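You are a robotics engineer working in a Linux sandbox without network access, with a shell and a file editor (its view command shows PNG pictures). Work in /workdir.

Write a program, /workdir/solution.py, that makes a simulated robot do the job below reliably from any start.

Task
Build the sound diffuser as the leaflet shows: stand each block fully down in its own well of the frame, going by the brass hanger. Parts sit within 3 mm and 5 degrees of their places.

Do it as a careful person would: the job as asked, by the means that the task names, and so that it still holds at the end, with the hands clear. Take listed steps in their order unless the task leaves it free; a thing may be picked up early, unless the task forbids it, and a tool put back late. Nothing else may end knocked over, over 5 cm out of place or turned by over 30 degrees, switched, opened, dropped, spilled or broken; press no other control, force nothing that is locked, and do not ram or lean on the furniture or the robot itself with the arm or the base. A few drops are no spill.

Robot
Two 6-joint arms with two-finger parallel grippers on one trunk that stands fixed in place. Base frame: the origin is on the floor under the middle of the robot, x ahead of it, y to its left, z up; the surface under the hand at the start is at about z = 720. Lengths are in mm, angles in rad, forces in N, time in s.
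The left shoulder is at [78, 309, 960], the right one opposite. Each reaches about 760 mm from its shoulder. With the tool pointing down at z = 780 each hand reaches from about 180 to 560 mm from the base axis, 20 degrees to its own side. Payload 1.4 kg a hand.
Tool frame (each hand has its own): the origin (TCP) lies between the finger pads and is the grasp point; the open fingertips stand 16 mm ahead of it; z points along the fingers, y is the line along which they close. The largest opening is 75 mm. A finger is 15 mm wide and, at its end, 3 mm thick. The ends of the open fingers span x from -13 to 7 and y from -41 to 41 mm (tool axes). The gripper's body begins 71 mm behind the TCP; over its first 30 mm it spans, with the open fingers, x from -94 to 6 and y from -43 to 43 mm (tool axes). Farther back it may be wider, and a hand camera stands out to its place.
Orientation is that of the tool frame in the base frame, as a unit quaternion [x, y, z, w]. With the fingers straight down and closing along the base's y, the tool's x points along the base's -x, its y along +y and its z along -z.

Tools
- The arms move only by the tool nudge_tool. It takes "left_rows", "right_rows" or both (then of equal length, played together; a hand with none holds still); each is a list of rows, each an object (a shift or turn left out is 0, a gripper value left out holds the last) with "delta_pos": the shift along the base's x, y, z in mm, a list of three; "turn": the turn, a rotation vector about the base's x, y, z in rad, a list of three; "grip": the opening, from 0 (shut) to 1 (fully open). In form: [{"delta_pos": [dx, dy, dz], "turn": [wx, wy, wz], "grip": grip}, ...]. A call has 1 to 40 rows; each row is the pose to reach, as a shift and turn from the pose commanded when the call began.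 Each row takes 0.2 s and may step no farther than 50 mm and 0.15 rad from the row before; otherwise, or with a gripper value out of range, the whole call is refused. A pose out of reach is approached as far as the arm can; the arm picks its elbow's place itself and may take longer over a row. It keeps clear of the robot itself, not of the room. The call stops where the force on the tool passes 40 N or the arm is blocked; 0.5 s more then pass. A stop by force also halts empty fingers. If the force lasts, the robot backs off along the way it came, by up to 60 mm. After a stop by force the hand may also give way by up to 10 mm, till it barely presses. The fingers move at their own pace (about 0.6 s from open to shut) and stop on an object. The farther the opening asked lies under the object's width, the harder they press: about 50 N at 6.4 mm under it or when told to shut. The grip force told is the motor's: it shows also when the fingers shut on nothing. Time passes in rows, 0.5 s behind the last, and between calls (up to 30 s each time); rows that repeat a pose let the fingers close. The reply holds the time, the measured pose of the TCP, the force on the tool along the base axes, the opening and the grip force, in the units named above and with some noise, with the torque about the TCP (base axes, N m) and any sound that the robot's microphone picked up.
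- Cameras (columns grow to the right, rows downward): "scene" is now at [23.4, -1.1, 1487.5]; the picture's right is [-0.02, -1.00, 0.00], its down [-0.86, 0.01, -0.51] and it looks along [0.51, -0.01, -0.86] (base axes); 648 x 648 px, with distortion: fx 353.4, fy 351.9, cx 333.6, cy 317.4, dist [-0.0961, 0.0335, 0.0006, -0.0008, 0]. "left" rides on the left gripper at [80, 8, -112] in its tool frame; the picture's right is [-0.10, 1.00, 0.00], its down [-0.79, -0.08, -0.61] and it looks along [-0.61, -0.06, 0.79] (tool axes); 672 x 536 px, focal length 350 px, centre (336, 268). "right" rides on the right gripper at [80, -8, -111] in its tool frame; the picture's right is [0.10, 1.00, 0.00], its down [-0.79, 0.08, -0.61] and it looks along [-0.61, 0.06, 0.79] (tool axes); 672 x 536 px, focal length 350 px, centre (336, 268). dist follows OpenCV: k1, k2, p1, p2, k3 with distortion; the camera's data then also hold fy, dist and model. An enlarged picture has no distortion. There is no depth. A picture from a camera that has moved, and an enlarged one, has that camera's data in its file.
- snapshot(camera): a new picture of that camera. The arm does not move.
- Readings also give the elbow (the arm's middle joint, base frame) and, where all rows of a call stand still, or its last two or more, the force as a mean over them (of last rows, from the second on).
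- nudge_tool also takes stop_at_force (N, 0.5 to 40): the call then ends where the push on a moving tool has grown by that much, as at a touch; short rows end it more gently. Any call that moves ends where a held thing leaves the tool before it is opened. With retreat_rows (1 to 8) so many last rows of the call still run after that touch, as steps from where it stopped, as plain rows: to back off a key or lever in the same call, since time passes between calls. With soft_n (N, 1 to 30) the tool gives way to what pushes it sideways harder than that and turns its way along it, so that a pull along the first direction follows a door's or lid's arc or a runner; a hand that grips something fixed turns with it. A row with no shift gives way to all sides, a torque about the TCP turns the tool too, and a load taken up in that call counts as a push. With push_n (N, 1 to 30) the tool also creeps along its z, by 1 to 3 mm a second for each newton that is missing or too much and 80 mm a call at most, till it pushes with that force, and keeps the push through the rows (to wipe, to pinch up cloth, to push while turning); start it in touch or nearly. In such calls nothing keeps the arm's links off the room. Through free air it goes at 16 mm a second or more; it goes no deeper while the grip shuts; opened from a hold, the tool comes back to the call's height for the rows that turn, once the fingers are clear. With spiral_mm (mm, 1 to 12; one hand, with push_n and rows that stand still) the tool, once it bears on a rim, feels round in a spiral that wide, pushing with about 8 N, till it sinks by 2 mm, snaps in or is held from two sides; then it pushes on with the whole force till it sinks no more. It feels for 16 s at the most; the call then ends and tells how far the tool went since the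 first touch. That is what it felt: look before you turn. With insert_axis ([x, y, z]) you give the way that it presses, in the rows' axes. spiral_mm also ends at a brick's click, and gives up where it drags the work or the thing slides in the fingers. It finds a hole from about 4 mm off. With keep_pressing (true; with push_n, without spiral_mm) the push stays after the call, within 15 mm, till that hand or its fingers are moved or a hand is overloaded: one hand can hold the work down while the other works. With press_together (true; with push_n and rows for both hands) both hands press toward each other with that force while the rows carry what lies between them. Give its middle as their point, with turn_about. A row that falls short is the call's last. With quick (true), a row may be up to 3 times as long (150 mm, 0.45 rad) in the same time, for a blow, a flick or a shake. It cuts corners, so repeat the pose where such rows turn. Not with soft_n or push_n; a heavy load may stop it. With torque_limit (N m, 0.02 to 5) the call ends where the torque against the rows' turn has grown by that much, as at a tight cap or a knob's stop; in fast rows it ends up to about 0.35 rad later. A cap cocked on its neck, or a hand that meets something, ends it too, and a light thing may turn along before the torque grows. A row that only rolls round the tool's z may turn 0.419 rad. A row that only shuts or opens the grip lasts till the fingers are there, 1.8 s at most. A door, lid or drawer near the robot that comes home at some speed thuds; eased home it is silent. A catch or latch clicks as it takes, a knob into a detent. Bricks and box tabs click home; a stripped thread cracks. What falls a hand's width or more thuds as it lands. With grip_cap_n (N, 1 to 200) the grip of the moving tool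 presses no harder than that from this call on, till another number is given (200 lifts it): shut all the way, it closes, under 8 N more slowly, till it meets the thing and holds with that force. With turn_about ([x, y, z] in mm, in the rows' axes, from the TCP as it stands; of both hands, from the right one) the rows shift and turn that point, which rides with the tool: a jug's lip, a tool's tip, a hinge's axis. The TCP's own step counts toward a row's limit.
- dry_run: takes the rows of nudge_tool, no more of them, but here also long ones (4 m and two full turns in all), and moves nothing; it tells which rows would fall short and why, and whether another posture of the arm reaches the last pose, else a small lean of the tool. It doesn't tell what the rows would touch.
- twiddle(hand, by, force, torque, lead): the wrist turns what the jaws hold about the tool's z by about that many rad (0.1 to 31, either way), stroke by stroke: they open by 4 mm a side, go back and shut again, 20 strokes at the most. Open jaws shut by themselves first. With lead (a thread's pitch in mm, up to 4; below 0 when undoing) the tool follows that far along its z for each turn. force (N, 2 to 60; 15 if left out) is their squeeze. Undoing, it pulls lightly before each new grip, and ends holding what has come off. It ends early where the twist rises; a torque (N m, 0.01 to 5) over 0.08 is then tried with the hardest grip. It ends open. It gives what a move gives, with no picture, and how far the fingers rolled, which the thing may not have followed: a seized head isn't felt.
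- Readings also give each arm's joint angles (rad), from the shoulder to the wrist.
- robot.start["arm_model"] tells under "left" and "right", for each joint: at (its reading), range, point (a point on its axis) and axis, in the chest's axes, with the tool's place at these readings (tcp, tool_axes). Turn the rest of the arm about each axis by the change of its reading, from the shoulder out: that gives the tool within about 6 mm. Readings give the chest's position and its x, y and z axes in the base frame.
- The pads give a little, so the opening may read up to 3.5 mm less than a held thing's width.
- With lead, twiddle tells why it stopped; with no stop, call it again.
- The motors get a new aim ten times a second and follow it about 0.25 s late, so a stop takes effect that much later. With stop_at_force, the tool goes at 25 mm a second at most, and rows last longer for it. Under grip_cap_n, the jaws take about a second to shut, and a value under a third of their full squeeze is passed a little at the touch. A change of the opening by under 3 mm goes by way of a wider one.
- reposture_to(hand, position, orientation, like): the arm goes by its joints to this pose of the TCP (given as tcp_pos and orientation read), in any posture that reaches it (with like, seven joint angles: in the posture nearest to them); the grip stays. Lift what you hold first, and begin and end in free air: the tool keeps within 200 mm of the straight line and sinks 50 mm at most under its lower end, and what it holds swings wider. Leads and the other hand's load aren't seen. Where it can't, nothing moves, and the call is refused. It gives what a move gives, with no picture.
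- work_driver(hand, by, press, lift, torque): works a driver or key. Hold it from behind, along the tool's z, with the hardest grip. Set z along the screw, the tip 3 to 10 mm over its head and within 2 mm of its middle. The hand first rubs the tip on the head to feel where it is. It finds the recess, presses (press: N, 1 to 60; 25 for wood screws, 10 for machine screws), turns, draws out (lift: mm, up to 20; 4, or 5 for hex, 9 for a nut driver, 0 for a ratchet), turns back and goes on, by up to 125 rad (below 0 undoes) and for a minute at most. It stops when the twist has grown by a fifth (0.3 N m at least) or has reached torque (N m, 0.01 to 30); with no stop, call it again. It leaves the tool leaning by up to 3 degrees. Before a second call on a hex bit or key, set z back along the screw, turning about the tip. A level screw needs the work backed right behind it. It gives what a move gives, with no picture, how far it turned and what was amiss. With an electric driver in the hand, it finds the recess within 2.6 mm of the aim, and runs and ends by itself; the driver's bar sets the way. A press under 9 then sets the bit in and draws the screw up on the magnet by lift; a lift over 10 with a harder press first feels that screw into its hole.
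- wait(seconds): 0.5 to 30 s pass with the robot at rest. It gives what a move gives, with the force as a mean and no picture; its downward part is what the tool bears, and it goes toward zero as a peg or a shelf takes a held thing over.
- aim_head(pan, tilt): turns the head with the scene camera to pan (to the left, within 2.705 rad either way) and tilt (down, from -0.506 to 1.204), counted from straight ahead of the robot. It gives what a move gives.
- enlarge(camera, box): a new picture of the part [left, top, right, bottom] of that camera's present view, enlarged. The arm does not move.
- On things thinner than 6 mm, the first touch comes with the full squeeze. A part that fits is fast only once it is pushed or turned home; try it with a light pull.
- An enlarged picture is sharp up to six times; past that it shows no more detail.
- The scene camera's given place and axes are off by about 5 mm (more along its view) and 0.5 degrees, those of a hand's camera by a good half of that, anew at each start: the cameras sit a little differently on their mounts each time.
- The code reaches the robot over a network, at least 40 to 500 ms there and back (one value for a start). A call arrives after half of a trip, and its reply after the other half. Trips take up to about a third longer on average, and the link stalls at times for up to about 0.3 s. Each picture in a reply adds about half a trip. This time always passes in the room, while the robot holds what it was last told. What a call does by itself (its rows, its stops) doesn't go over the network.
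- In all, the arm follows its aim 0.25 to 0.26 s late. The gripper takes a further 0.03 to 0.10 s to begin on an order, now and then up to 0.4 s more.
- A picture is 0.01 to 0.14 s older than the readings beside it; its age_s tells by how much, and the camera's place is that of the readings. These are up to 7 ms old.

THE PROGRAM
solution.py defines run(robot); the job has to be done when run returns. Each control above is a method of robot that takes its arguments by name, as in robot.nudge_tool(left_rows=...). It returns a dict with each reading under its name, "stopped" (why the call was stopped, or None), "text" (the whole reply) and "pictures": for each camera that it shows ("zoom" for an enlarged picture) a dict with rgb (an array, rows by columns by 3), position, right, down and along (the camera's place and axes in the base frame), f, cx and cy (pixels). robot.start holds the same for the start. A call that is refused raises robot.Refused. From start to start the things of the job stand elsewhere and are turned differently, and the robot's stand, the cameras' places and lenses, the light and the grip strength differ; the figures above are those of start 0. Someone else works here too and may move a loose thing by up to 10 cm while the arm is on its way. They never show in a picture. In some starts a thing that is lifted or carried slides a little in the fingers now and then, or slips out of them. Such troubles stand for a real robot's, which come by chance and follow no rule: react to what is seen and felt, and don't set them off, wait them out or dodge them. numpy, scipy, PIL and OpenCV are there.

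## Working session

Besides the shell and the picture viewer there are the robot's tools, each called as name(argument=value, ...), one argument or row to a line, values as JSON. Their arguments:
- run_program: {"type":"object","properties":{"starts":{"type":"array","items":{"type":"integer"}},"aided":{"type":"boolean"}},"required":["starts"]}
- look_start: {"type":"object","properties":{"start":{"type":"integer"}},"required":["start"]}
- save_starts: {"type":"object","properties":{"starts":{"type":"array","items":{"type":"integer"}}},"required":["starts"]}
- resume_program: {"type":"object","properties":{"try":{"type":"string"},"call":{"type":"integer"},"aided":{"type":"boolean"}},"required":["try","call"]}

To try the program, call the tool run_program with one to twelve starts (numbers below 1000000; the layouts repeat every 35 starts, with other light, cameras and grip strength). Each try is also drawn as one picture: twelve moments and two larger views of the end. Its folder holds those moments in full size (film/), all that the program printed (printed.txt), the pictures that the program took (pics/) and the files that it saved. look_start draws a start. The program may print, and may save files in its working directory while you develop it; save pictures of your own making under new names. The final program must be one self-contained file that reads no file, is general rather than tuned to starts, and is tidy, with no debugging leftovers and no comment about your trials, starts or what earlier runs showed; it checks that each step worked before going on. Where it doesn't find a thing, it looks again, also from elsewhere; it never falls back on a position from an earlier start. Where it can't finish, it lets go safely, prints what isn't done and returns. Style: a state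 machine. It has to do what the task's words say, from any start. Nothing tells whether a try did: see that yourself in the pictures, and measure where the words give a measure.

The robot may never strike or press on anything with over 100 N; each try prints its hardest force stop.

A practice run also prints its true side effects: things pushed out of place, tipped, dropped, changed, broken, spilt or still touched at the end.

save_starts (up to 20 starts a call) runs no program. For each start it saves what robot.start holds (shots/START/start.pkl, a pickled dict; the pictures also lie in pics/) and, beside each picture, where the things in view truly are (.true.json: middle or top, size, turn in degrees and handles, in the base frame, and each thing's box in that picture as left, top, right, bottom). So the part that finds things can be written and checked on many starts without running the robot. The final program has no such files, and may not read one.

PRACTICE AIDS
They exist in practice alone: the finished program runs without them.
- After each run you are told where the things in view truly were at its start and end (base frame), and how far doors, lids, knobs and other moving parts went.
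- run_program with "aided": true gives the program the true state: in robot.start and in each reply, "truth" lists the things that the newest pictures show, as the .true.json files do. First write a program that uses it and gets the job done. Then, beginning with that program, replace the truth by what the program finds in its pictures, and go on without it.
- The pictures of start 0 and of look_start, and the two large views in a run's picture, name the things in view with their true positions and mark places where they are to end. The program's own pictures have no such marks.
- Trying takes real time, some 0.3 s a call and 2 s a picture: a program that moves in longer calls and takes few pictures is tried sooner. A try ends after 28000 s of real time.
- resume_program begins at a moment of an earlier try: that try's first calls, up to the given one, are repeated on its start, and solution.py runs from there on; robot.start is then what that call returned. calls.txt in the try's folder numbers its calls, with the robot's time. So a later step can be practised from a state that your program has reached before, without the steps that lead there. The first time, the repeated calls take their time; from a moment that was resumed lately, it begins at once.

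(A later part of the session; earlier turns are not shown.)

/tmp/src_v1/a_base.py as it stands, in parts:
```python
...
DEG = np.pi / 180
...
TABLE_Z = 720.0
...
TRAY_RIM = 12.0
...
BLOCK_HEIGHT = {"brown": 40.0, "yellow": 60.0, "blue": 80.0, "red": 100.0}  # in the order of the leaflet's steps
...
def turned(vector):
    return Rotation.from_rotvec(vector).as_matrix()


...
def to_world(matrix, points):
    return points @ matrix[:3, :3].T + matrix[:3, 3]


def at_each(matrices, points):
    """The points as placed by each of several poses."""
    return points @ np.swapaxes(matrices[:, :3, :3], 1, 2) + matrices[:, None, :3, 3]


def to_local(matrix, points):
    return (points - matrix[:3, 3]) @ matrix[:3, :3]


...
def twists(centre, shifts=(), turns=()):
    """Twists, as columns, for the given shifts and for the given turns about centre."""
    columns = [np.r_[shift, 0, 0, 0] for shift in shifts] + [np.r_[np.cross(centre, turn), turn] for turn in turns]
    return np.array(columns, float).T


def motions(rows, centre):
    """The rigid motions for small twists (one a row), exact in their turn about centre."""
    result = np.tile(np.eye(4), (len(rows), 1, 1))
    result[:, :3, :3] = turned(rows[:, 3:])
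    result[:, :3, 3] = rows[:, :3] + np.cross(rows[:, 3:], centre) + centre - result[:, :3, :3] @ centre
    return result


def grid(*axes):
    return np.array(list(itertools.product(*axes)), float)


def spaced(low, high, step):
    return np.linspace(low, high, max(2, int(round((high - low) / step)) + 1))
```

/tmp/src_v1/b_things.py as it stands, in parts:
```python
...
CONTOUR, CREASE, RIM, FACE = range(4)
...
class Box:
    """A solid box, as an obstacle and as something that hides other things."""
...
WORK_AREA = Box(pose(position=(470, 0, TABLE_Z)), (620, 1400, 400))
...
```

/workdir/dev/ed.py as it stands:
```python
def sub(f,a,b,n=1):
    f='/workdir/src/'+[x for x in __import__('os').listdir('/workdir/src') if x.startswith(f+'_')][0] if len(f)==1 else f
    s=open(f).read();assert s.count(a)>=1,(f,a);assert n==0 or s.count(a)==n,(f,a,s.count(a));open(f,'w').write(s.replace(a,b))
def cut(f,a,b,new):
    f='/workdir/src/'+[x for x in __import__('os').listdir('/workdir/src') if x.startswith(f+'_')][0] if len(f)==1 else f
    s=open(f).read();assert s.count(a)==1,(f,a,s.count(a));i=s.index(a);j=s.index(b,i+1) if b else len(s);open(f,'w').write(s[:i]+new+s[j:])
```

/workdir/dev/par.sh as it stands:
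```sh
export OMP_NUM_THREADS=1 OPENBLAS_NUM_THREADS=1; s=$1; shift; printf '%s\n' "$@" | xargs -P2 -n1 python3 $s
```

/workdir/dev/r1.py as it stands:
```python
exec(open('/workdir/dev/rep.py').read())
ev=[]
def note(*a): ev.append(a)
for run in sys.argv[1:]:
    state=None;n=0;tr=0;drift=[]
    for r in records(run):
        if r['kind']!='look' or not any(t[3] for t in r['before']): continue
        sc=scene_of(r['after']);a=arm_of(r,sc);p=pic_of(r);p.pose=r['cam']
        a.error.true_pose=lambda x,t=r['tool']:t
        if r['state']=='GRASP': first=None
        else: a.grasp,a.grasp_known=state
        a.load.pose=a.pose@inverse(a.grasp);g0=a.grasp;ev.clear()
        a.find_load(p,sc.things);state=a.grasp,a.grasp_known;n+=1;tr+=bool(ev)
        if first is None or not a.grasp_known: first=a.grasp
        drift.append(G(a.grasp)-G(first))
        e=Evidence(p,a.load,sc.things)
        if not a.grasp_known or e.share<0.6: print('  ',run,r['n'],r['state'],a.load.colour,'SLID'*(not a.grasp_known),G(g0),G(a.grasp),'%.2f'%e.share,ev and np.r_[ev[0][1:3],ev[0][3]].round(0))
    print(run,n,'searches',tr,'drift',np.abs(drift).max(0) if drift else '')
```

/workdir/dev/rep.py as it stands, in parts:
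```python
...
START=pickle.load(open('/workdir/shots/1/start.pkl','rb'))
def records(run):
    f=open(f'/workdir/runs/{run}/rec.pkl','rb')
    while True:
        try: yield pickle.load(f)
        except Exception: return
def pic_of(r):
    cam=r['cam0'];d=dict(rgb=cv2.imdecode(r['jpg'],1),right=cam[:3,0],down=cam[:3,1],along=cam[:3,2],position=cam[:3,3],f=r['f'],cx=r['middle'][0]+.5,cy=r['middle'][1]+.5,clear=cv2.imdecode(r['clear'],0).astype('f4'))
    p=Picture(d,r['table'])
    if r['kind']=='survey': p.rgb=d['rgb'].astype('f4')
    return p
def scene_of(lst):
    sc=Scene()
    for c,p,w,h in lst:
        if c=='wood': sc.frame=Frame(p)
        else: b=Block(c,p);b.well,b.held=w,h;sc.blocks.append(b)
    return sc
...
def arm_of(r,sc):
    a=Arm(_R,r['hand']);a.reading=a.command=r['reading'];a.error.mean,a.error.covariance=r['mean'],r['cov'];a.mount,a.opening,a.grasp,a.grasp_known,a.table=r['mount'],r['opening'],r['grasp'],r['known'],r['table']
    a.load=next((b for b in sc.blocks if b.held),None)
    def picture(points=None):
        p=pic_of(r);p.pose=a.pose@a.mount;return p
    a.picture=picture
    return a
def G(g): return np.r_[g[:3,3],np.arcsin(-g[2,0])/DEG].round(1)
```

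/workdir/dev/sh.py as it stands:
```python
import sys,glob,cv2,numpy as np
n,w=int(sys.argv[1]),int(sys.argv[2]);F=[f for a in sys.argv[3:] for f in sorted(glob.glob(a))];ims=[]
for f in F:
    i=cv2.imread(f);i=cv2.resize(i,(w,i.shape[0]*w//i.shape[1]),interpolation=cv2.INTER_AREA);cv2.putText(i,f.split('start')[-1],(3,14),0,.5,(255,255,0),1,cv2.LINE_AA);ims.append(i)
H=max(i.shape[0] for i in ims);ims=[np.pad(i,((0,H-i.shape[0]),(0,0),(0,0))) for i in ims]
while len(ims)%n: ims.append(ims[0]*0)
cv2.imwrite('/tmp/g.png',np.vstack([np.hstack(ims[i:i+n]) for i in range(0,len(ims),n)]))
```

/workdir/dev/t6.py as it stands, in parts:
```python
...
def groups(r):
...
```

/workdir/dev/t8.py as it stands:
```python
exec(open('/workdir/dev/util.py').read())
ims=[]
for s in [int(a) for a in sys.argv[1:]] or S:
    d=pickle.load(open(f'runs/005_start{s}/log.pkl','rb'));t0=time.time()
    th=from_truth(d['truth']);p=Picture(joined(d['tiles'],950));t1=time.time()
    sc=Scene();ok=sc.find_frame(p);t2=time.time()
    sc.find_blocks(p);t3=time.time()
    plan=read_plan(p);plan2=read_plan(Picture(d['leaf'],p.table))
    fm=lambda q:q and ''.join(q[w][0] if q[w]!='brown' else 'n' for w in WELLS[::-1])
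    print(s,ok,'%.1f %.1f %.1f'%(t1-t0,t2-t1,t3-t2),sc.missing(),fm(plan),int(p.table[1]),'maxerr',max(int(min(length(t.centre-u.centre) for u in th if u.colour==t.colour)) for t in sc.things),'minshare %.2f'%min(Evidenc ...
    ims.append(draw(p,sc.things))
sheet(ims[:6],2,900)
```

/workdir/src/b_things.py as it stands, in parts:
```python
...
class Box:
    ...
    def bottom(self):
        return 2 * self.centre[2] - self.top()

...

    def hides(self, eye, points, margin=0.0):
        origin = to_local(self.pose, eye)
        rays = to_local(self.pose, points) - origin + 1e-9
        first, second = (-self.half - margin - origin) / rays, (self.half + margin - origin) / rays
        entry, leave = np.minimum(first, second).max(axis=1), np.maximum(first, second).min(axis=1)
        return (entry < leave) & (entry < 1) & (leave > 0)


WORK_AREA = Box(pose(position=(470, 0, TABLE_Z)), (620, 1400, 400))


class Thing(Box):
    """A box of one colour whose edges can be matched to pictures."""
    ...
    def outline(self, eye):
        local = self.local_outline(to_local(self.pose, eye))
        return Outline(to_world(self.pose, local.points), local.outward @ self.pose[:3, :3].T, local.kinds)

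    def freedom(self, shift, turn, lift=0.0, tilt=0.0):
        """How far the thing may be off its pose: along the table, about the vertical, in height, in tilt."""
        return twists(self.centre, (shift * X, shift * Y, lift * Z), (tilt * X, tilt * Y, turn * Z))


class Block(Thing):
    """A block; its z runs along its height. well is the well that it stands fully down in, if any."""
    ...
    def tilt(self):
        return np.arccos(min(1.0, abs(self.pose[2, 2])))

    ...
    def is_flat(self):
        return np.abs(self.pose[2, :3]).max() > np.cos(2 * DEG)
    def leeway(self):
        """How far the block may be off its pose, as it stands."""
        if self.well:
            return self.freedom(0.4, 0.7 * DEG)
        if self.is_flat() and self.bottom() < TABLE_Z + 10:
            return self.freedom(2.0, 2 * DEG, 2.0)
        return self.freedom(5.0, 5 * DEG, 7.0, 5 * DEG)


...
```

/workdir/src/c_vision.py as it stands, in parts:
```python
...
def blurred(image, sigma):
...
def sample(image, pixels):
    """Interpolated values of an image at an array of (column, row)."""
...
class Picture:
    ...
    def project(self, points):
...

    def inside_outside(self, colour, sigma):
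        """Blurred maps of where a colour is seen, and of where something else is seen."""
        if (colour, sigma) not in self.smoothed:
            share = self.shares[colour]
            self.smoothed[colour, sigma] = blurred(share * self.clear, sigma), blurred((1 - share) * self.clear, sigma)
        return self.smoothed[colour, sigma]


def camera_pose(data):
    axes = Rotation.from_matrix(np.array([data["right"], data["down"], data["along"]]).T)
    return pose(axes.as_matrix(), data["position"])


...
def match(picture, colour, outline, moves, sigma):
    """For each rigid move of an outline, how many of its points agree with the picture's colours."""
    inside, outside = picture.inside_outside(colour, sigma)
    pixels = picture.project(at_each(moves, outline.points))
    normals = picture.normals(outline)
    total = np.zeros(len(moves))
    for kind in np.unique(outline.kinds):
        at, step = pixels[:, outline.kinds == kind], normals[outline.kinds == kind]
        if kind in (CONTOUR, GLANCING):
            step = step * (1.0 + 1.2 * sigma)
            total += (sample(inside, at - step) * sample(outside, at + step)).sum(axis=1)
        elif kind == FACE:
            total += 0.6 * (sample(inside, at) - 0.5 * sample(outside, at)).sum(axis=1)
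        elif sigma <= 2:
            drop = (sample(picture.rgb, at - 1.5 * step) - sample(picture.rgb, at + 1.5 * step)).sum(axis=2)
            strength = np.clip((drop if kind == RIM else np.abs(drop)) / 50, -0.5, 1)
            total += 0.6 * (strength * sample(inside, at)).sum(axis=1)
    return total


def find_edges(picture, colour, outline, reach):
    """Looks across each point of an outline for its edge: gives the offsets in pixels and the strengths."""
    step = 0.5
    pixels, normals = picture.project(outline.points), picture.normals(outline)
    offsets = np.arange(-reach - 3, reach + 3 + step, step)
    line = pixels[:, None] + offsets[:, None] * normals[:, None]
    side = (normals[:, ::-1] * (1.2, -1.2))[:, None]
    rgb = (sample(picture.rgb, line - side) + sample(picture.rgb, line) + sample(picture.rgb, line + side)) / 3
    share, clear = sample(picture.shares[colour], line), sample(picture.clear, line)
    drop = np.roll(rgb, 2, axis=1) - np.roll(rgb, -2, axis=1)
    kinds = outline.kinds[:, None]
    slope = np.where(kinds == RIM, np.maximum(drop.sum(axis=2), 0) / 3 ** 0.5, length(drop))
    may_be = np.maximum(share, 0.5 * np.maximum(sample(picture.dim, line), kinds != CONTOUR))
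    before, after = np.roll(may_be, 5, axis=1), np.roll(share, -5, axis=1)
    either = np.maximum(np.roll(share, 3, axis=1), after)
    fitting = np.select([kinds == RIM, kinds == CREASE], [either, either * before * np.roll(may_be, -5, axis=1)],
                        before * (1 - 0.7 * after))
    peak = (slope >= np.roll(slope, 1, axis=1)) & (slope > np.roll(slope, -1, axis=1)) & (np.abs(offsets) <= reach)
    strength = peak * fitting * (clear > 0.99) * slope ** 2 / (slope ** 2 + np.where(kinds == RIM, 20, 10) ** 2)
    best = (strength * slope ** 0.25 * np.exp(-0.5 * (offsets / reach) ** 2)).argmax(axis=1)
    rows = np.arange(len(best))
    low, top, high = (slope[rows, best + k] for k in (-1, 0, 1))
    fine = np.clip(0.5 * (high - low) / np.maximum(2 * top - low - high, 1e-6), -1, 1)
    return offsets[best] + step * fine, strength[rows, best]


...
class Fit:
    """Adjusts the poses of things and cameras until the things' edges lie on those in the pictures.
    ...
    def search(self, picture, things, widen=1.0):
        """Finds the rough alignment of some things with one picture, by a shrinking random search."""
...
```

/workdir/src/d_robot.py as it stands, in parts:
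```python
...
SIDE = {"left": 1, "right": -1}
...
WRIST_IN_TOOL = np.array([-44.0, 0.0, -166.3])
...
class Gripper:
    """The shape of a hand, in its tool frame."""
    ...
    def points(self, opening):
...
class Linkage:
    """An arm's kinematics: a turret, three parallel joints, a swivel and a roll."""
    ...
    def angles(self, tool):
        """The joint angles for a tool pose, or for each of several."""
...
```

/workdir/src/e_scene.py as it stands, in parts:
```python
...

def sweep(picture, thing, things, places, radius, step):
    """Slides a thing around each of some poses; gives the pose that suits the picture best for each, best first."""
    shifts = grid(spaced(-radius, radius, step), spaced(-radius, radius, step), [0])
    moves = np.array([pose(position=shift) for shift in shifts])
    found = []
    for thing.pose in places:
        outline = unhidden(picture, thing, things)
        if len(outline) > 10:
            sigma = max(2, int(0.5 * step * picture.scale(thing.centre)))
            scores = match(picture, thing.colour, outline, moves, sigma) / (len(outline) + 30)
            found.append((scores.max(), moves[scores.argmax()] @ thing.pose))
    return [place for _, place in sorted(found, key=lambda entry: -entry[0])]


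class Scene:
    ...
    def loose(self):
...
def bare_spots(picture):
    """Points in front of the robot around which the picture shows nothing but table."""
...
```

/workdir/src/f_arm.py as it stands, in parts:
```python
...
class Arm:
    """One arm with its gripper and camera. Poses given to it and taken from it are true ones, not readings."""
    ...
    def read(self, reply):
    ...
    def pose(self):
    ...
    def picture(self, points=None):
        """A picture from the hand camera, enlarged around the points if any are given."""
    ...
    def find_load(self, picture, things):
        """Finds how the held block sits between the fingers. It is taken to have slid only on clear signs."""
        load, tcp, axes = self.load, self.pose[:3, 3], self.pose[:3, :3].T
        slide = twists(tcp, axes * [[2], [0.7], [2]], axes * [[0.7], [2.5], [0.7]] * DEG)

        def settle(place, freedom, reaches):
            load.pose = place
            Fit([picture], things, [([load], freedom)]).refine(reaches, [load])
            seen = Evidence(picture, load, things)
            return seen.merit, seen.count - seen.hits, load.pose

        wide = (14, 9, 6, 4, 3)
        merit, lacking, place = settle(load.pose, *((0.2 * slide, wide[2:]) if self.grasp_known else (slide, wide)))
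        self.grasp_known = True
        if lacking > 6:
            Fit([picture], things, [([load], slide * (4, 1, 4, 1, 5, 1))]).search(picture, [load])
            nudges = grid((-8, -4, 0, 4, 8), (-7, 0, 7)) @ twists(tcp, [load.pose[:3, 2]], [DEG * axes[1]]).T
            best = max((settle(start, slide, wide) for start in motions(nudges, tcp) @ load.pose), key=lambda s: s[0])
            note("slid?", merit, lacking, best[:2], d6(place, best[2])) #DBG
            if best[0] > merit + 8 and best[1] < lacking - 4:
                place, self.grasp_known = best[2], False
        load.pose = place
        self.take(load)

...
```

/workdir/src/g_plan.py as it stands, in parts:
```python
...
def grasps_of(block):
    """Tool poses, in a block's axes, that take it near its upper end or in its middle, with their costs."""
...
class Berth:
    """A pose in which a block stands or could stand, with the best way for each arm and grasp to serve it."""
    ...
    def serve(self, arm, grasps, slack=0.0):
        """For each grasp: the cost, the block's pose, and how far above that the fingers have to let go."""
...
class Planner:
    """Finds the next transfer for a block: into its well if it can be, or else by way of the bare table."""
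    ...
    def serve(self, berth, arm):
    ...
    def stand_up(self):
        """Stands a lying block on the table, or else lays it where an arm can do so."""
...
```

```bash
cd /workdir; cat > /tmp/q.py <<'E'
exec(open('/workdir/dev/rep.py').read())
for s in [0,1,2,3,4,5,7,9,13,14,18]:
    R=[r for r in records(f'011_start{s}') if r['kind']=='move']
    held=[r for r in R if 40<r['opening']<48 and r['grip']>3]
    T=sum(b['t']-a['t'] for a,b in zip(R,R[1:]) if any(a is h for h in held))
    print(s,'held s',int(T),[(h,round(np.median([r['grip'] for r in held if r['hand']==h]),1),round(np.median([r['opening'] for r in held if r['hand']==h]),1)) for h in SIDE if any(r['hand']==h for r in held)])
E
python3 /tmp/q.py | sed 's/np.float64//g'
```

```text
0 held s 265 [('left', (49.9), (44.5)), ('right', (49.9), (44.2))]
1 held s 251 [('left', (56.1), (44.4)), ('right', (55.8), (44.2))]
2 held s 312 [('left', (52.2), (44.3)), ('right', (51.8), (44.5))]
3 held s 266 [('left', (55.9), (44.2)), ('right', (55.9), (44.2))]
4 held s 227 [('left', (58.9), (44.5)), ('right', (58.7), (44.5))]
5 held s 528 [('right', (59.9), (44.2))]
7 held s 312 [('left', (55.7), (44.4)), ('right', (55.9), (44.4))]
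9 held s 465 [('left', (57.9), (44.1)), ('right', (57.9), (44.1))]
13 held s 99 [('right', (56.9), (44.2))]
14 held s 106 [('right', (56.8), (44.2))]
18 held s 190 [('left', (49.8), (44.0)), ('right', (49.9), (44.4))]
```

```bash
cd /workdir; f() { grep -v -E "slid\?|stops so far|== (SURVEY|CHOOSE|CLEAR)" runs/011_start$1/log.txt | cut -c1-${2:-170}; }; f 7 | awk '$1>=200 && $1<=300' | grep -E "plan|carry|STOP|found|gone|release"; grep "gone" runs/011*/log.txt | cut -c10-80 | grep -v start5; cat > /tmp/q.py <<'E'
exec(open('/workdir/dev/rep.py').read())
g=Gripper(1)
for r in records('011_start7'):
    if r['kind']=='move' and r['stopped'] and 'blocked' in r['stopped']:
        p=to_world(r['reading'],g.points(45));print(r['reading'][:3],p[p[:,0].argmin()],p.min(0),p.max(0),to_world(r['reading'],WRIST_IN_TOOL),Linkage('left',START).angles(r['reading']),Linkage('left',START).angles(r['command']))
print(Linkage('left',START).limits.T,Linkage('left',START).base)
E
python3 /tmp/q.py; ls runs/011_start7/film | head -20
```

```text
 201 carry left yellow->[350.   0. 750.] (l9 d21.7 x0.3 dr0 c0.0)
 208 release -19.38 [0.7 0.5 3.2]
 215 plan right yellow->(0, -1) (l20 d20.0 x0.0 dr0 c0.1)
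 230 carry right yellow->(0, -1) (l20 d21.4 x0.8 dr0 c0.1)
 245 release 0.78 [0.2 0.3 0.6]
 253 plan left red->[330. 300. 770.] (l35 d20.0 x0.0 dr0 c0.9)
 268 carry left red->[330. 300. 770.] (l35 d22.0 x0.2 dr0 c0.4)
 277 STOP left 7 stopped in row 3 (left hand): the arm was blocked (hand on the robot's body); the commande [2.5 0.7 8.5] 44.40
 278 STOP left 6 stopped in row 3 (left hand): the arm was blocked (hand on the robot's body); the commande [5.6 1.5 1.0] 44.40
 278 release -12.84 [5.6 1.5 1.0]
 284 plan left yellow->(-1, 1) (l40 d5.0 x9.0 dr0 c5.0)
start1/log.txt: 131 gone yellow None 0.00 102
start1/log.txt: 298 gone yellow None 0.30 78
start14/log.txt:  90 gone brown None 0.00 87
start18/log.txt: 352 gone yellow None 0.55 78
start3/log.txt: 417 gone yellow None 0.51 78
start9/log.txt: 351 gone yellow None 0.13 102
start9/log.txt: 590 gone yellow None 0.04 102
[[ -0.85  -0.     0.53 311.  ]
 [ -0.02   1.    -0.02 300.8 ]
 [ -0.53  -0.03  -0.85 805.  ]] [152.19 322.14 867.43] [152.19 255.74 787.34] [ 363.91  350.35 1021.06] [261.08 305.24 969.56] [-0.03 -0.09  2.75 -0.08  1.54 -0.01] [-0.03 -0.01  2.79 -0.26  1.53 -0.01]
[[ -0.86   0.     0.51 310.6 ]
 [ -0.01   1.    -0.02 300.4 ]
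 [ -0.51  -0.03  -0.86 803.5 ]] [152.65 298.32 868.58] [152.65 255.43 785.83] [ 364.68  349.67 1019.8 ] [262.78 304.86 968.68] [-0.02 -0.08  2.75 -0.07  1.54 -0.01] [-0.03 -0.01  2.79 -0.26  1.53 -0.01]
[[-2.58 -1.54  0.03 -1.54  0.03 -2.06]
 [ 3.02  2.06  3.05  1.54  3.11  2.06]] [ 60.  300.1 960. ]
00_0s.png
01_25s.png
02_50s.png
03_89s.png
04_115s.png
05_150s.png
06_189s.png
07_236s.png
08_297s.png
09_415s.png
10_517s.png
11_635s.png
```

View /workdir/runs/011_start17/film.png

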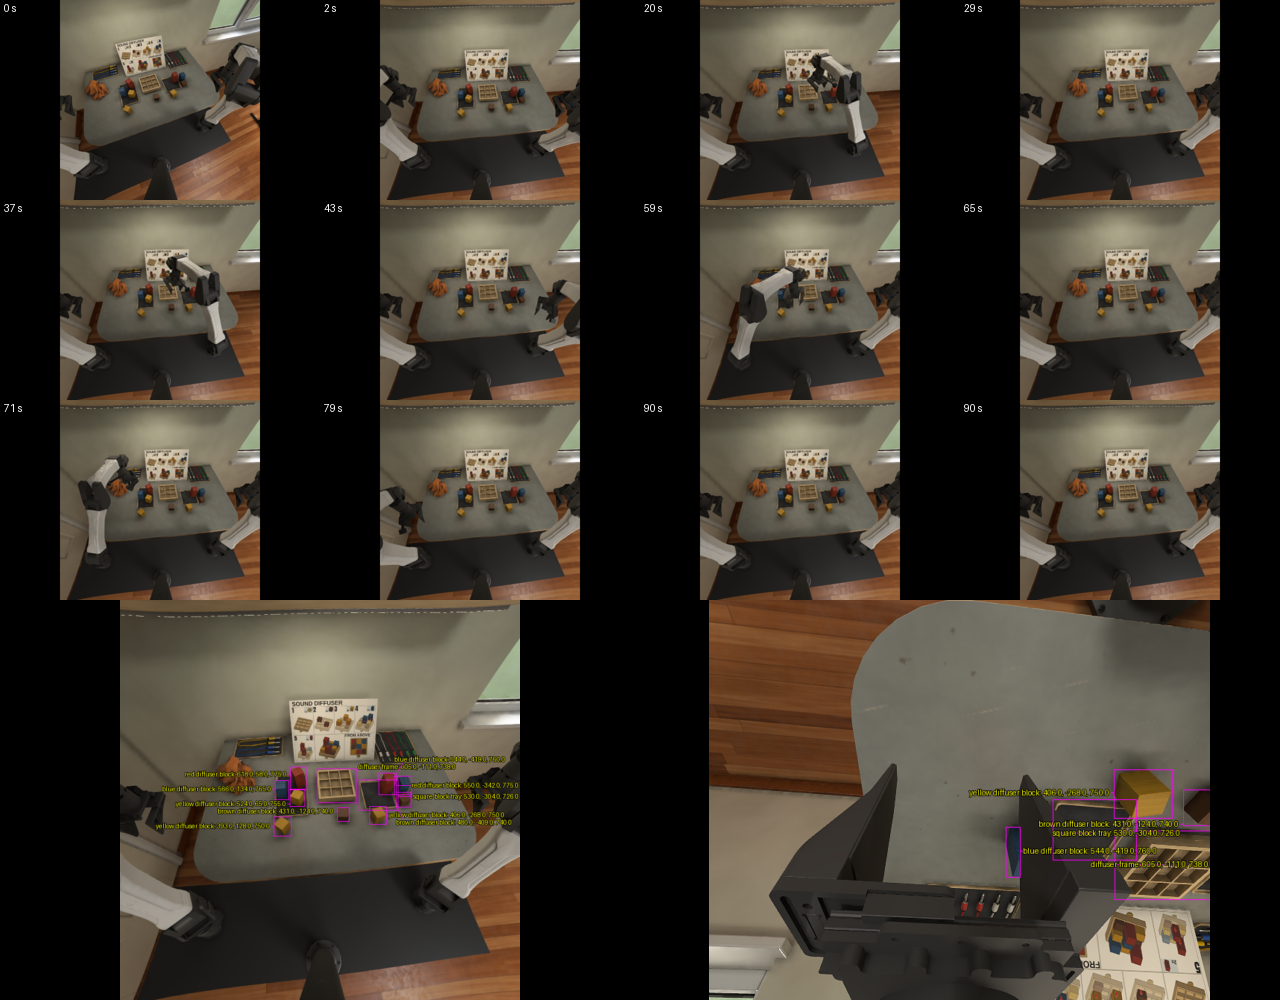

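```bash
cd /workdir; grep -E "hanger|d0" runs/011_start17/log.txt | cut -c1-120 | head -24; python3 dev/sh.py 3 600 runs/011_start17/d00[259]*; cat dev/t11.py
```

```text
   5 hanger [0.0 0.0 0.0 0.0]
   5 d001 ['hanger'] [585.4 -111.0 738.0] 1098 wo100 ye98 br98 ye98 ye100 bl100 br94 re98 re99 bl98
  16 d002 s1.4 *wo99 br99 ye96 ye97 bl96 br97 re100 re94 bl98 in [-9.2 1.7 4.9]
  20 d003 s2.5 *wo99 ye96 br98 ye100 re100 re100 in [2.2 -3.0 -2.0]
  24 d004 s1.5 *wo100 ye94 br98 ye95 ye100 bl100 re92 in [0.5 -0.5 -2.0]
  33 d005 s0.8 *wo98 ye92 br97 ye93 re84 re99 in [-0.9 -0.8 -0.9]
  33 hanger [0.0 0.0 0.0 0.0]
  37 d006 s0.8 *wo100 ye95 br100 ye100 bl100 re100 in [-0.1 1.1 -0.3]
  37 hanger [0.0 0.0 0.0 0.0]
  40 d007 s1.0 *wo100 br98 ye72 br98 re100 bl94 in [0.4 -0.6 -0.1]
  40 hanger [0.0 0.0 0.0 0.0]
  43 d008 s0.4 *wo100 ye83 in [-0.4 0.5 -0.4]
  43 hanger [0.0 0.0 0.0 0.0]
  50 d009 s1.5 *wo99 ye91 br97 ye93 ye98 bl99 br66 re97 re95 bl86 in [-3.6 3.8 2.5]
  55 d010 s1.9 *wo100 br97 ye95 ye97 bl98 re98 in [0.3 1.4 -1.6]
  59 d011 s1.0 *wo100 ye96 br97 ye84 ye100 bl100 br44 re96 re99 bl95 in [0.1 -0.3 -1.0]
  68 d012 s1.3 *wo99 ye50 br100 ye100 ye98 bl97 re98 re100 in [-0.2 0.9 0.0]
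  68 hanger [0.0 0.0 0.0 0.0]
  73 d013 s1.3 *wo98 ye93 br100 ye96 ye96 bl98 br100 re96 bl100 in [1.0 -0.0 -0.3]
  73 hanger [0.0 0.0 0.0 0.0]
  79 d014 s0.7 ye87 ye78 bl97 re100 in [-0.1 0.3 1.0]
  79 hanger [0.0 0.0 0.0 0.0]
  85 d015 s0.6 *wo96 ye100 br97 ye84 ye98 bl98 re97 in [-0.7 0.8 -0.3]
  85 hanger [0.0 0.0 0.0 0.0]
exec(open('/workdir/dev/util.py').read())
import json
class R: pass
def load(s):
    r=R();r.start=pickle.load(open(f'/workdir/shots/{s}/start.pkl','rb'))
    if s in S: tr=pickle.load(open(f'/workdir/runs/005_start{s}/log.pkl','rb'))['truth']
    else:
        tr={}
        for f in glob.glob(f'/workdir/shots/{s}/pics/*.true.json'):
            for t in json.load(open(f))['things']: tr[t['name'],tuple(t['centre'])]=t
        tr=list(tr.values())
    th=from_truth(tr);sc=Scene();sc.frame=next((t for t in th if t.colour=='wood'),None);sc.blocks=[t for t in th if t.colour!='wood']
    return [Arm(r,h) for h in SIDE],sc
PLAN={(-1, -1): 'brown', (-1, 0): 'red', (-1, 1): 'yellow', (0, -1): 'yellow', (0, 0): 'blue', (0, 1): 'brown', (1, -1): 'blue', (1, 0): 'yellow', (1, 1): 'red'}
bare=grid(spaced(290,390,10),spaced(-450,450,10),[TABLE_Z])
def desc(t):
    g=t.grasp;return '%s%s(l%d d%d x%d dr%d c%.1f)'%(t.arm.hand[0].upper(),'' if t.well else '>',round(np.arcsin(-g[2,0])/DEG),t.block.half[2]-g[2,3],g[0,3],t.drop,t.cost)
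if __name__=='__main__':
  for s in [int(a) for a in sys.argv[1:]]:
    arms,sc=load(s);t0=time.time();out=[]
    if not sc.frame or len(sc.blocks)<9: print(s,'incomplete');continue
    for col in BLOCK_HEIGHT:
        for it in range(8):
            wells=[w for w in WELLS if PLAN[w]==col and not sc.block_in(w)]
            if not wells:break
            w=max(wells,key=lambda w:sc.frame.mouth(w)[0,3])
            t=cheapest(Planner(arms,sc,b,bare).to_well(w) for b in sc.loose if b.colour==col)
            if not t: 
                out.append(col+' FAIL');b=[b for b in sc.loose if b.colour==col][0];b.pose=sc.frame.seat(w,col);b.well=w;continue
            out.append(col[:2]+desc(t));t.block.pose=t.target;t.block.well=t.well
    print(s,'%.0fs'%(time.time()-t0),' '.join(out),flush=True)
```

View /tmp/g.png

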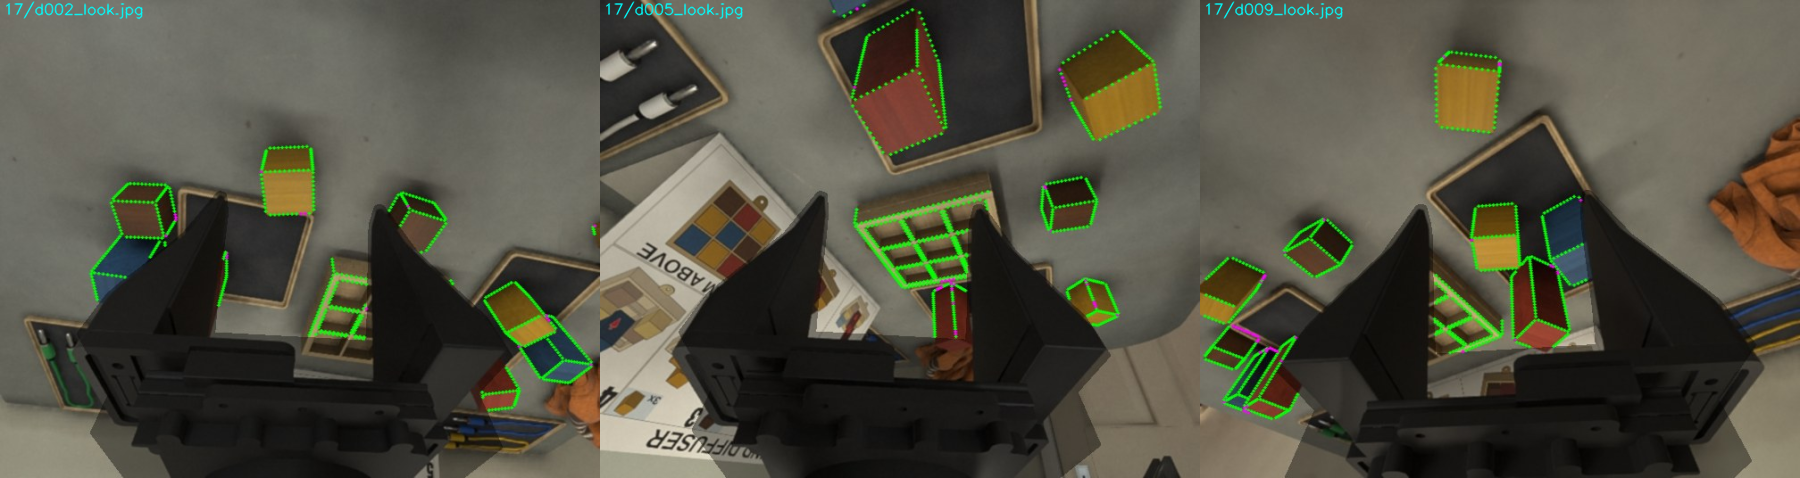

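```bash
cd /workdir; cat > /tmp/q.py <<'E'
exec(open('/workdir/dev/rep.py').read())
exec(open('/workdir/dev/t11.py').read().split("if __name__")[0].split('\n',1)[1])
R_=[r for r in records('011_start3') if r['kind']!='move']
r=R_[-1];sc=scene_of(r['after']);p=pic_of(r);bs=bare_spots(p)
arms=[arm_of([x for x in R_ if x.get('hand')==h][-1],sc) for h in SIDE]
b=sc.loose[0];print(b.pose)
pl=Planner(arms,sc,b,bs)
for a in arms:
    c,pp,_=pl.serve(pl.source,a);print(a.hand,np.isfinite(c).sum(),[(G(pl.grasps[k]),round(c[k],1)) for k in np.argsort(c)[:3]])
    seat=Berth(b,sc.frame.seat((-1,0),'red'),pl.obstacles,(-1,0));c,pp,_=pl.serve(seat,a);print(' seat',np.isfinite(c).sum(),[(G(pl.grasps[k]),round(c[k],1)) for k in np.argsort(c)[:3]])
print(pl.stand_up())
E
python3 /tmp/q.py | sed 's/np.float64//g; s/array//g'
```

```text
[[  0.    -0.88   0.48 610.15]
 [  0.     0.48   0.88 197.6 ]
 [ -1.     0.     0.   750.64]
 [  0.     0.     0.     1.  ]]
left 0 [(([ -9.,   0.,  45., -90.]), (inf)), (([  0.,   0.,  45., -90.]), (inf)), (([  9.,   0.,  45., -90.]), (inf))]
 seat 61 [(([-9.,  0., 45., 50.]), (2.2)), (([-9.,  0., 42., 50.]), (2.5)), (([ 0.,  0., 45., 50.]), (2.6))]
right 0 [(([ -9.,   0.,  45., -90.]), (inf)), (([  0.,   0.,  45., -90.]), (inf)), (([  9.,   0.,  45., -90.]), (inf))]
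 seat 55 [(([-9.,  0., 45., 45.]), (1.2)), (([ 0.,  0., 45., 45.]), (1.3)), (([-9.,  0., 42., 45.]), (1.4))]
None
```

```bash
cd /workdir; cat > /tmp/q.py <<'E'
exec(open('/workdir/dev/rep.py').read())
a=Arm(_R,'left')
for col,lie in (('red',90),('yellow',90),('red',0),('brown',0)):
  print(col,lie)
  for d in (400,440,480,510,540,570,600,630,660,690):
    row=[]
    for al in range(-90,91,15) if lie else range(-45,46,15):
        b=Block(col,pose(turned(al*DEG*Z)@turned(lie*DEG*Y),a.linkage.base*(1,1,0)+(d,0,TABLE_Z+(22.5 if lie else BLOCK_HEIGHT[col]/2))))
        g,gc=grasps_of(b);c,_,_=Berth(b,b.pose,[]).serve(a,g,2.0);row.append('%4.1f'%c.min() if np.isfinite(c.min()) else '   -')
    print(d,' '.join(row))
E
python3 /tmp/q.py
```

```text
red 90
400  0.5  0.3  0.3  0.2  0.1  0.1  0.1  0.1  0.1  0.2  0.3  0.3  0.5
440  0.5  0.3  0.3  0.2  0.1  0.1  0.1  0.1  0.1  0.2  0.3  0.3  0.5
480  0.5  0.3  0.3  0.2  0.1  0.1  0.1  0.1  0.1  0.2  0.3  0.3  0.5
510  1.1  0.5  0.3  0.2  0.2  0.1  0.1  0.1  0.2  0.2  0.3  0.5  1.1
540    -  2.0  0.5  0.3  0.2  0.1  0.1  0.1  0.2  0.3  0.5  2.0    -
570    -    -  1.0  0.5  0.3  0.2  0.2  0.2  0.3  0.5  1.0    -    -
600    -    -  2.5  0.8  0.4  0.3  0.3  0.3  0.4  0.8  2.5    -    -
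630    -    -    -  1.2  0.7  0.5  0.5  0.5  0.7  1.2    -    -    -
660    -    -    -  3.1  1.0  0.7  0.7  0.7  1.0  3.1    -    -    -
690    -    -    -    -  2.2  1.3  1.0  1.3  2.2    -    -    -    -
yellow 90
400  0.5  0.3  0.3  0.2  0.1  0.1  0.1  0.1  0.1  0.2  0.3  0.3  0.5
440  0.5  0.3  0.3  0.2  0.1  0.1  0.1  0.1  0.1  0.2  0.3  0.3  0.5
480  0.5  0.3  0.3  0.2  0.1  0.1  0.1  0.1  0.1  0.2  0.3  0.3  0.5
510  1.1  0.6  0.3  0.2  0.2  0.1  0.1  0.1  0.2  0.2  0.3  0.6  1.1
540    -  2.0  0.6  0.3  0.2  0.2  0.2  0.2  0.2  0.3  0.6  2.0    -
570    -    -  1.1  0.5  0.4  0.3  0.3  0.3  0.4  0.5  1.1    -    -
600    -    -  2.9  0.9  0.5  0.4  0.4  0.4  0.5  0.9  2.9    -    -
630    -    -    -  1.7  0.9  0.7  0.6  0.7  0.9  1.7    -    -    -
660    -    -    -    -  1.6  0.9  0.9  0.9  1.6    -    -    -    -
690    -    -    -    -    -  1.9  1.7  1.9    -    -    -    -    -
red 0
400  0.1  0.0  0.0  0.0  0.0  0.0  0.1
440  0.1  0.0  0.0  0.0  0.0  0.0  0.1
480  0.1  0.0  0.0  0.0  0.0  0.0  0.1
510  0.1  0.1  0.0  0.0  0.0  0.1  0.1
540  0.3  0.2  0.1  0.1  0.1  0.2  0.3
570  0.6  0.3  0.3  0.2  0.3  0.3  0.6
600  1.0  0.6  0.4  0.4  0.4  0.6  1.0
630  1.6  1.0  0.8  0.7  0.8  1.0  1.6
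660  2.6  1.6  1.2  1.1  1.2  1.6  2.6
690  4.1  2.4  1.8  1.7  1.8  2.4  4.1
brown 0
400  0.1  0.0  0.0  0.0  0.0  0.0  0.1
440  0.1  0.0  0.0  0.0  0.0  0.0  0.1
480  0.1  0.0  0.0  0.0  0.0  0.0  0.1
510  0.1  0.0  0.0  0.0  0.0  0.0  0.1
540  0.2  0.2  0.1  0.1  0.1  0.2  0.2
570  0.5  0.3  0.3  0.2  0.3  0.3  0.5
600  0.9  0.6  0.4  0.4  0.4  0.6  0.9
630  1.8  0.9  0.8  0.7  0.8  0.9  1.8
660    -  1.9  1.3  1.2  1.3  1.9    -
690    -    -  3.6  2.5  3.6    -    -
```

```bash
cd /workdir; cat > dev/ins.py <<'E'
import re,sys
for run in sys.argv[1:]:
    st=None;out=[]
    for l in open(f'/workdir/runs/{run}/log.txt'):
        m=re.search(r'== (\w+)',l)
        if m:
            if st=='INSERT': print(run[4:],cur,' '.join(out),'=>',m[1][:3]);out=[]
            st=m[1]
        m=re.search(r'carry (\w)\w+ (\w\w)\w*->(\(.*?\)) \((l-?\d+) (d-?\d+).*?(dr\d+)',l)
        if m: cur=' '.join(m.groups()).replace(', ',',')
        m=re.search(r'foot \[(\S+) (\S+) (\S+)\].*Fz(-?\d+)',l)
        if st=='INSERT' and m: out.append('%.0f,%.0f@%.0f'%tuple(map(float,m.groups()[:3]))+('F'+m[4])*(int(m[4])>5))
        if st=='INSERT' and 'STOP' in l: out.append('STOP')
        if st=='INSERT' and 'SLID' in l: out.append('SLID')
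E
python3 dev/ins.py 011_start{0,1,4} | sed 's/-0\([,@]\)/0\1/g'
```

```text
start0 r br (0,1) l39 d8 dr4 -3,-2@12 0,0@3 0,0@-8 0,-1@-14 => REL
start0 r br (-1,-1) l44 d7 dr4 0,0@14 0,1@3 1,1@-9 1,1@-14 => REL
start0 r ye (1,0) l24 d19 dr0 -2,0@35 0,1@4 0,1@-2F12 -2,0@30 1,0@5 1,0@-8 1,0@-17 => REL
start0 r ye (0,-1) l35 d20 dr0 0,0@56 -1,0@-4 7,2@52 -1,0@55 3,0@6 3,0@6 3,0@5 3,0@5 4,0@5 2,1@5 2,1@4 2,1@3 6,0@-3F9 -17,-5@43 -3,1@51 3,2@6 4,2@6 3,1@6 => CAR
start0 r ye (0,-1) l44 d21 dr0 0,0@54 0,0@3 0,0@-9 1,0@-18 => REL
start0 l ye (-1,1) l29 d19 dr0 -3,1@34 -1,1@3 3,0@-24 1,3@36 1,-1@3 0,0@-8 0,0@-17 => REL
start0 r bl (1,-1) l20 d10 dr10 -1,-3@56 0,0@2 0,1@-11 => REL
start0 r bl (0,0) l15 d9 dr10 -2,-1@74 0,0@4 0,0@-8 => REL
start0 r re (1,1) l31 d21 dr0 -4,-1@73 -1,-1@73 2,0@4 0,-1@2 1,0@-8 1,0@-17 => REL
start0 l re (-1,0) l45 d18 dr0 -2,0@73 -1,2@4 0,1@-1 2,-1@-6 2,0@-15 1,1@72 2,-1@8 1,0@4 2,-1@-9 2,-1@-17 => REL
start1 r br (0,1) l19 d5 dr4 -3,-2@14 -2,-1@2 -1,0@1 1,0@-6 1,0@-11 -1,0@10 2,1@7 2,1@4 -1,-1@-0 0,0@-8 1,1@-12 => REL
start1 r br (-1,-1) l24 d10 dr8 -1,1@15 -1,0@2 1,0@-8 => REL
start1 r ye (1,0) l30 d20 dr0 -3,-1@34 -1,0@3 0,0@-9 0,0@-18F6 => REL
start1 r ye (0,-1) l15 d20 dr0 -2,-1@53 1,0@6 0,1@-8 0,1@-16 => REL
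start1 r ye (-1,1) l36 d20 dr0 1,0@37 0,0@4 0,0@-10 -3,0@-24 4,4@33 2,1@33 -1,-1@33 0,0@2 5,3@-4 0,0@36 0,0@2 5,3@-5 7,4@-12 0,0@34 0,0@3 5,3@-5 6,4@-12 0,0@33 => CAR
start1 r ye (-1,1) l11 d22 dr0 -1,-3@35 0,0@4 0,0@-9 0,0@-17 => REL
start1 r bl (1,-1) l31 d8 dr8 -3,-3@54 -1,1@54 0,1@3 0,0@-8 => REL
start1 r bl (0,0) l20 d7 dr8 -3,-3@70 0,1@7 0,0@-10 => REL
start1 r re (1,1) l35 d21 dr0 -5,-1@73 -2,-2@71 3,0@7 0,-2@1 1,-1@3 0,0@-10 1,0@-17 => REL
start1 l re (-1,0) l45 d9 dr8 -4,5@73 -1,2@69 2,-2@9 0,0@4 1,-1@-9 => REL
start4 l br (0,1) l40 d8 dr6 -2,0@13 -1,0@3 0,0@-9 0,0@-12 => REL
start4 r br (-1,-1) l19 d7 dr6 -2,-2@11 0,-1@4 0,0@-8 0,0@-11 => REL
start4 r ye (1,0) l43 d21 dr0 -2,-3@36 -1,0@3 0,0@-9 1,1@-18 => REL
start4 r ye (0,-1) l41 d28 dr6 0,-1@55 -2,-1@3 -2,0@2 0,1@3 3,0@-8 3,0@-12 => REL
start4 l ye (-1,1) l30 d20 dr0 -4,-2@33 -1,0@35 1,0@3 0,0@-9 0,0@-17 => REL
start4 r bl (1,-1) l48 d6 dr4 -5,-2@52 0,-2@51 0,1@4 1,1@-7 1,1@-11 2,1@55 0,0@4 1,1@-7 2,1@-12 -1,-1@50 -1,-1@6 1,0@-7 2,0@-12 => REL
start4 l bl (0,0) l50 d8 dr6 -1,3@75 -1,-1@1 0,0@-9 0,0@-13 => REL
start4 l re (1,1) l50 d21 dr0 -4,2@68 -1,2@75 2,1@8 2,1@4 0,0@2 0,0@-8 0,0@-18 => REL
start4 r re (-1,0) l25 d20 dr0 -4,-3@69 0,-1@75 1,0@8 0,0@-8 0,0@-18 => REL
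```

```bash
cd /workdir; python3 - <<'E'
exec(open('dev/ed.py').read())
# ---------- things
cut('b','    def hides(self','WORK_AREA','''    def hides(self, eye, points, margin=0.0):
        origin = to_local(self.pose, eye)
        rays = to_local(self.pose, points) - origin + 1e-9
        first, second = (-self.half - margin - origin) / rays, (self.half + margin - origin) / rays
        entry, leave = np.minimum(first, second).max(axis=-1), np.maximum(first, second).min(axis=-1)
        return (entry < leave) & (entry < 1) & (leave > 0)


''')
sub('b','''(620, 1400, 400))
''','''(620, 1400, 400))
TABLE_WITH_TRAYS = Box(WORK_AREA.pose, (900, 1600, 2 * TRAY_RIM))
ROBOT_BODY = Box(pose(position=(0, 0, 860)), (320, 800, 200))
''')
sub('b','if self.is_flat() and self.bottom() < TABLE_Z + 10:','if self.tilt() < 2 * DEG and self.bottom() < TABLE_Z + 10:')
sub('b','return self.freedom(5.0, 5 * DEG, 7.0, 5 * DEG)','return self.freedom(4.0, 4 * DEG, 5.0, 4 * DEG)')
# ---------- vision
cut('c','    def inside_outside','def camera_pose','''    def layers(self, colour, sigma):
        """Blurred maps of where a colour is seen, of where something else is seen, and of the brightness."""
        if (colour, sigma) not in self.smoothed:
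            maps = self.shares[colour] * self.clear, (1 - self.shares[colour]) * self.clear, self.rgb.sum(axis=2)
            self.smoothed[colour, sigma] = [blurred(layer, sigma) for layer in maps[:2]] + [blurred(maps[2], sigma / 2)]
        return self.smoothed[colour, sigma]


''')
cut('c','    inside, outside = picture.inside_outside','def find_edges','''    inside, outside, light = picture.layers(colour, sigma)
    pixels = picture.project(at_each(moves, outline.points))
    normals = picture.normals(outline) * (1.0 + 1.2 * sigma)
    total = np.zeros(len(moves))
    for kind in np.unique(outline.kinds):
        at, step = pixels[:, outline.kinds == kind], normals[outline.kinds == kind]
        if kind == FACE:
            scores = 0.6 * sample(inside, at) - 0.3 * sample(outside, at)
        elif kind == CONTOUR:
            scores = sample(inside, at - step) * sample(outside, at + step)
        else:
            drop = sample(light, at - step / 2) - sample(light, at + step / 2)
            scores = 0.6 * np.clip((drop if kind == RIM else np.abs(drop)) / 50, -0.5, 1)
            if kind == GLANCING:
                scores = np.maximum(scores, sample(inside, at - step)) * sample(outside, at + step)
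            else:
                scores *= sample(inside, at)
        total += scores.sum(axis=1)
    return total


''')
cut('e','def sweep(','    moves = np.array','''def sweep(picture, thing, things, places, radius, step, axes=(X, Y)):
    """Slides a thing around each of some poses; gives the pose that suits the picture best for each, best first."""
    shifts = grid(*[spaced(-radius, radius, step)] * 2) @ axes
''')
# ---------- arm
cut('f','            Fit([picture], things, [([load], slide * (4','            note("slid?"','''            swung = motions(np.outer(range(-40, 41, 5), twists(tcp, turns=[DEG * axes[1]])), tcp) @ place
            starts = sweep(picture, load, things, swung, 40, 2, axes[::2])
            best = max((settle(start, 2 * slide, wide) for start in [place, *starts]), key=lambda found: found[0])
''')
sub('f','''                place, self.grasp_known = best[2], False
''','''                place, self.grasp_known = best[2], False
                note("SLID") #DBG
''')
sub('f','if lacking > 6:','if lacking > 5:')
E
time bash dev/par.sh dev/r1.py 011_start{2,3,7,9,13,14}; python3 dev/t8.py | cut -c1-100
```

```text
   011_start3 61 CARRY yellow SLID [ 0.3  0.  11.4 20.6] [ 3.   0.4 32.1  7.2] 0.67 [-5. 31. 42. 10.]
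   011_start3 100 GRASP yellow SLID [-7.  -0.  10.2 50.1] [-6.   0.4  8.6 43.1] 0.92 [17.  7. 40.  0.]
011_start3 84 searches 4 drift [0.6 0.4 0.5 1.5]
   011_start2 8 CARRY brown SLID [-0.9 -0.3 11.6 14. ] [ 0.2 -0.2 24.5 11.4] 0.98 [-6. 29. 50.  1.]
   011_start2 19 GRASP brown SLID [ 0.4  0.  11.3  4.7] [-0.7 -0.4 10.   7.6] 0.99 [29.  9. 43.  0.]
   011_start2 55 INSERT yellow SLID [-1.4 -0.1  9.2 30.5] [-1.8 -0.  13.2 27.8] 1.00 [-4. 23. 45.  0.]
   011_start2 58 INSERT yellow SLID [-1.5 -0.1 13.1 27.2] [ 0.4 -0.1 12.1 24.6] 0.96 [26. 10. 44.  2.]
   011_start2 61 CARRY yellow SLID [-0.6 -0.1 13.  25.4] [-1.6 -0.1 15.6 23. ] 0.97 [11. 18. 48.  0.]
   011_start2 65 INSERT yellow SLID [-1.7 -0.1 15.5 23.4] [-1.1 -0.1 17.5 19.2] 0.97 [16. 15. 49.  0.]
   011_start2 93 CARRY blue SLID [-0.1 -0.3 31.9 15.8] [ 1.  -0.1 35.  13.2] 0.99 [41. 12. 60.  1.]
   011_start2 132 INSERT red SLID [  2.9  -0.1  45.1 -61.9] [ -0.4  -0.5  61.6 -25.4] 1.00 [49.  6. 71.  0.]
011_start2 97 searches 11 drift [1.  0.3 0.9 1.6]
   011_start7 49 CARRY yellow SLID [0.3 0.1 8.3 9.2] [ 0.2  0.4 34.2  4.4] 0.79 [-8. 29. 43. 10.]
   011_start7 69 GRASP yellow SLID [ 9.6  0.  24.9 40.3] [ 5.6  0.7 38.4 40.3] 1.00 [25.  8. 40.  0.]
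   011_start7 153 INSERT red SLID [-1.  -0.1 27.1 50.6] [-7.6  0.1 26.4 62.1] 0.99 [30. 10. 46.  1.]
011_start7 102 searches 3 drift [0.5 0.4 0.2 0.8]
   011_start13 36 INSERT yellow SLID [ 0.5 -0.1 10.  33.2] [-4.3 -0.1 10.  54. ] 1.00 [ 1. 14. 29.  0.]
   011_start13 42 INSERT yellow SLID [-4.3 -0.1  9.9 53.8] [-0.  -0.   7.8 44.3] 1.00 [14.  8. 37.  0.]
011_start13 32 searches 2 drift [0.3 0.1 0.3 0.6]
   011_start9 30 CARRY yellow SLID [ 0.4 -0.  11.5 39.6] [ 1.7  0.  17.  34.2] 1.00 [-8. 27. 48.  0.]
   011_start9 35 CARRY yellow SLID [ 1.6 -0.  17.  34.1] [ 3.1  0.  23.4 24.2] 1.00 [ 6. 19. 54.  0.]
   011_start9 46 CARRY yellow SLID [ 0.8 -0.  10.4 33.9] [ 0.9 -0.  14.7 27.3] 1.00 [-9. 26. 47.  0.]
   011_start9 57 CARRY yellow SLID [ 1.  -0.2 10.6 34.1] [ 1.8  0.  12.6 27.9] 1.00 [24.  9. 45.  0.]
   011_start9 64 CARRY yellow SLID [ 0.2 -0.  10.2 38. ] [ 1.6 -0.1 11.9 35. ] 1.00 [25. 10. 44.  0.]
   011_start9 90 CARRY yellow SLID [ 0.2 -0.1  9.8 34.2] [14.5 -0.4 40.7 27.7] 1.00 [-28.  36.  71.   0.]
   011_start9 103 CARRY yellow SLID [ 0.3 -0.  10.8 34.1] [ 0.   0.  14.9 24.5] 0.94 [20. 11. 41.  3.]
   011_start9 127 INSERT yellow  [-0.4 -0.1  9.4 49.2] [-0.4 -0.1  9.4 49.2] 0.38 []
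   011_start9 133 CARRY yellow SLID [-9.  -0.1  8.5 54.3] [-15.5   0.3  13.   72.1] 0.85 [-9. 19. 33.  8.]
   011_start9 135 INSERT yellow SLID [-14.5   0.5  13.3  71.9] [-8.1 -0.2 11.6 45.7] 0.93 [16.  8. 33.  3.]
011_start9 93 searches 12 drift [1.  0.2 1.6 1.5]
   011_start14 22 INSERT brown SLID [-1.1 -0.2 12.3  5.2] [ 0.7 -0.  10.1  2.9] 1.00 [33. 10. 45.  0.]
   011_start14 52 INSERT yellow  [-0.2 -0.2  8.9 50. ] [-0.2 -0.2  9.  50. ] 0.47 []
011_start14 31 searches 2 drift [0.4 0.1 0.9 1.3]
0 True 0.6 2.9 2.7 [] rybnbyyrn 124 maxerr 7 minshare 0.98 maxtilt 0
1 True 0.4 1.9 3.3 [] rybnbyyrn 100 maxerr 12 minshare 0.93 maxtilt 0
2 True 0.6 2.1 2.2 [] rybnbyyrn 102 maxerr 8 minshare 0.97 maxtilt 0
3 True 0.4 2.0 4.3 [] rybnbyyrn 116 maxerr 8 minshare 0.98 maxtilt 0
4 True 0.4 2.1 2.4 [] rybnbyyrn 107 maxerr 5 minshare 0.96 maxtilt 0
7 True 0.5 3.2 3.9 [] rybnbyyrn 105 maxerr 7 minshare 0.92 maxtilt 0
9 True 0.5 3.3 3.7 [] rybnbyyrn 101 maxerr 13 minshare 0.92 maxtilt 0
10 True 0.5 3.3 2.8 [] rybnbyyrn 99 maxerr 10 minshare 0.99 maxtilt 0
13 True 0.4 2.1 2.2 [] rybnbyyrn 91 maxerr 7 minshare 0.97 maxtilt 0
14 True 0.4 2.1 2.4 [] rybnbyyrn 155 maxerr 6 minshare 0.97 maxtilt 0
17 True 0.4 2.4 2.1 [] rybnbyyrn 95 maxerr 7 minshare 0.92 maxtilt 0
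19 True 0.4 2.0 2.4 [] rybnbyyrn 90 maxerr 15 minshare 0.97 maxtilt 0
real	0m51.161s
user	1m27.377s
sys	0m2.162s
```

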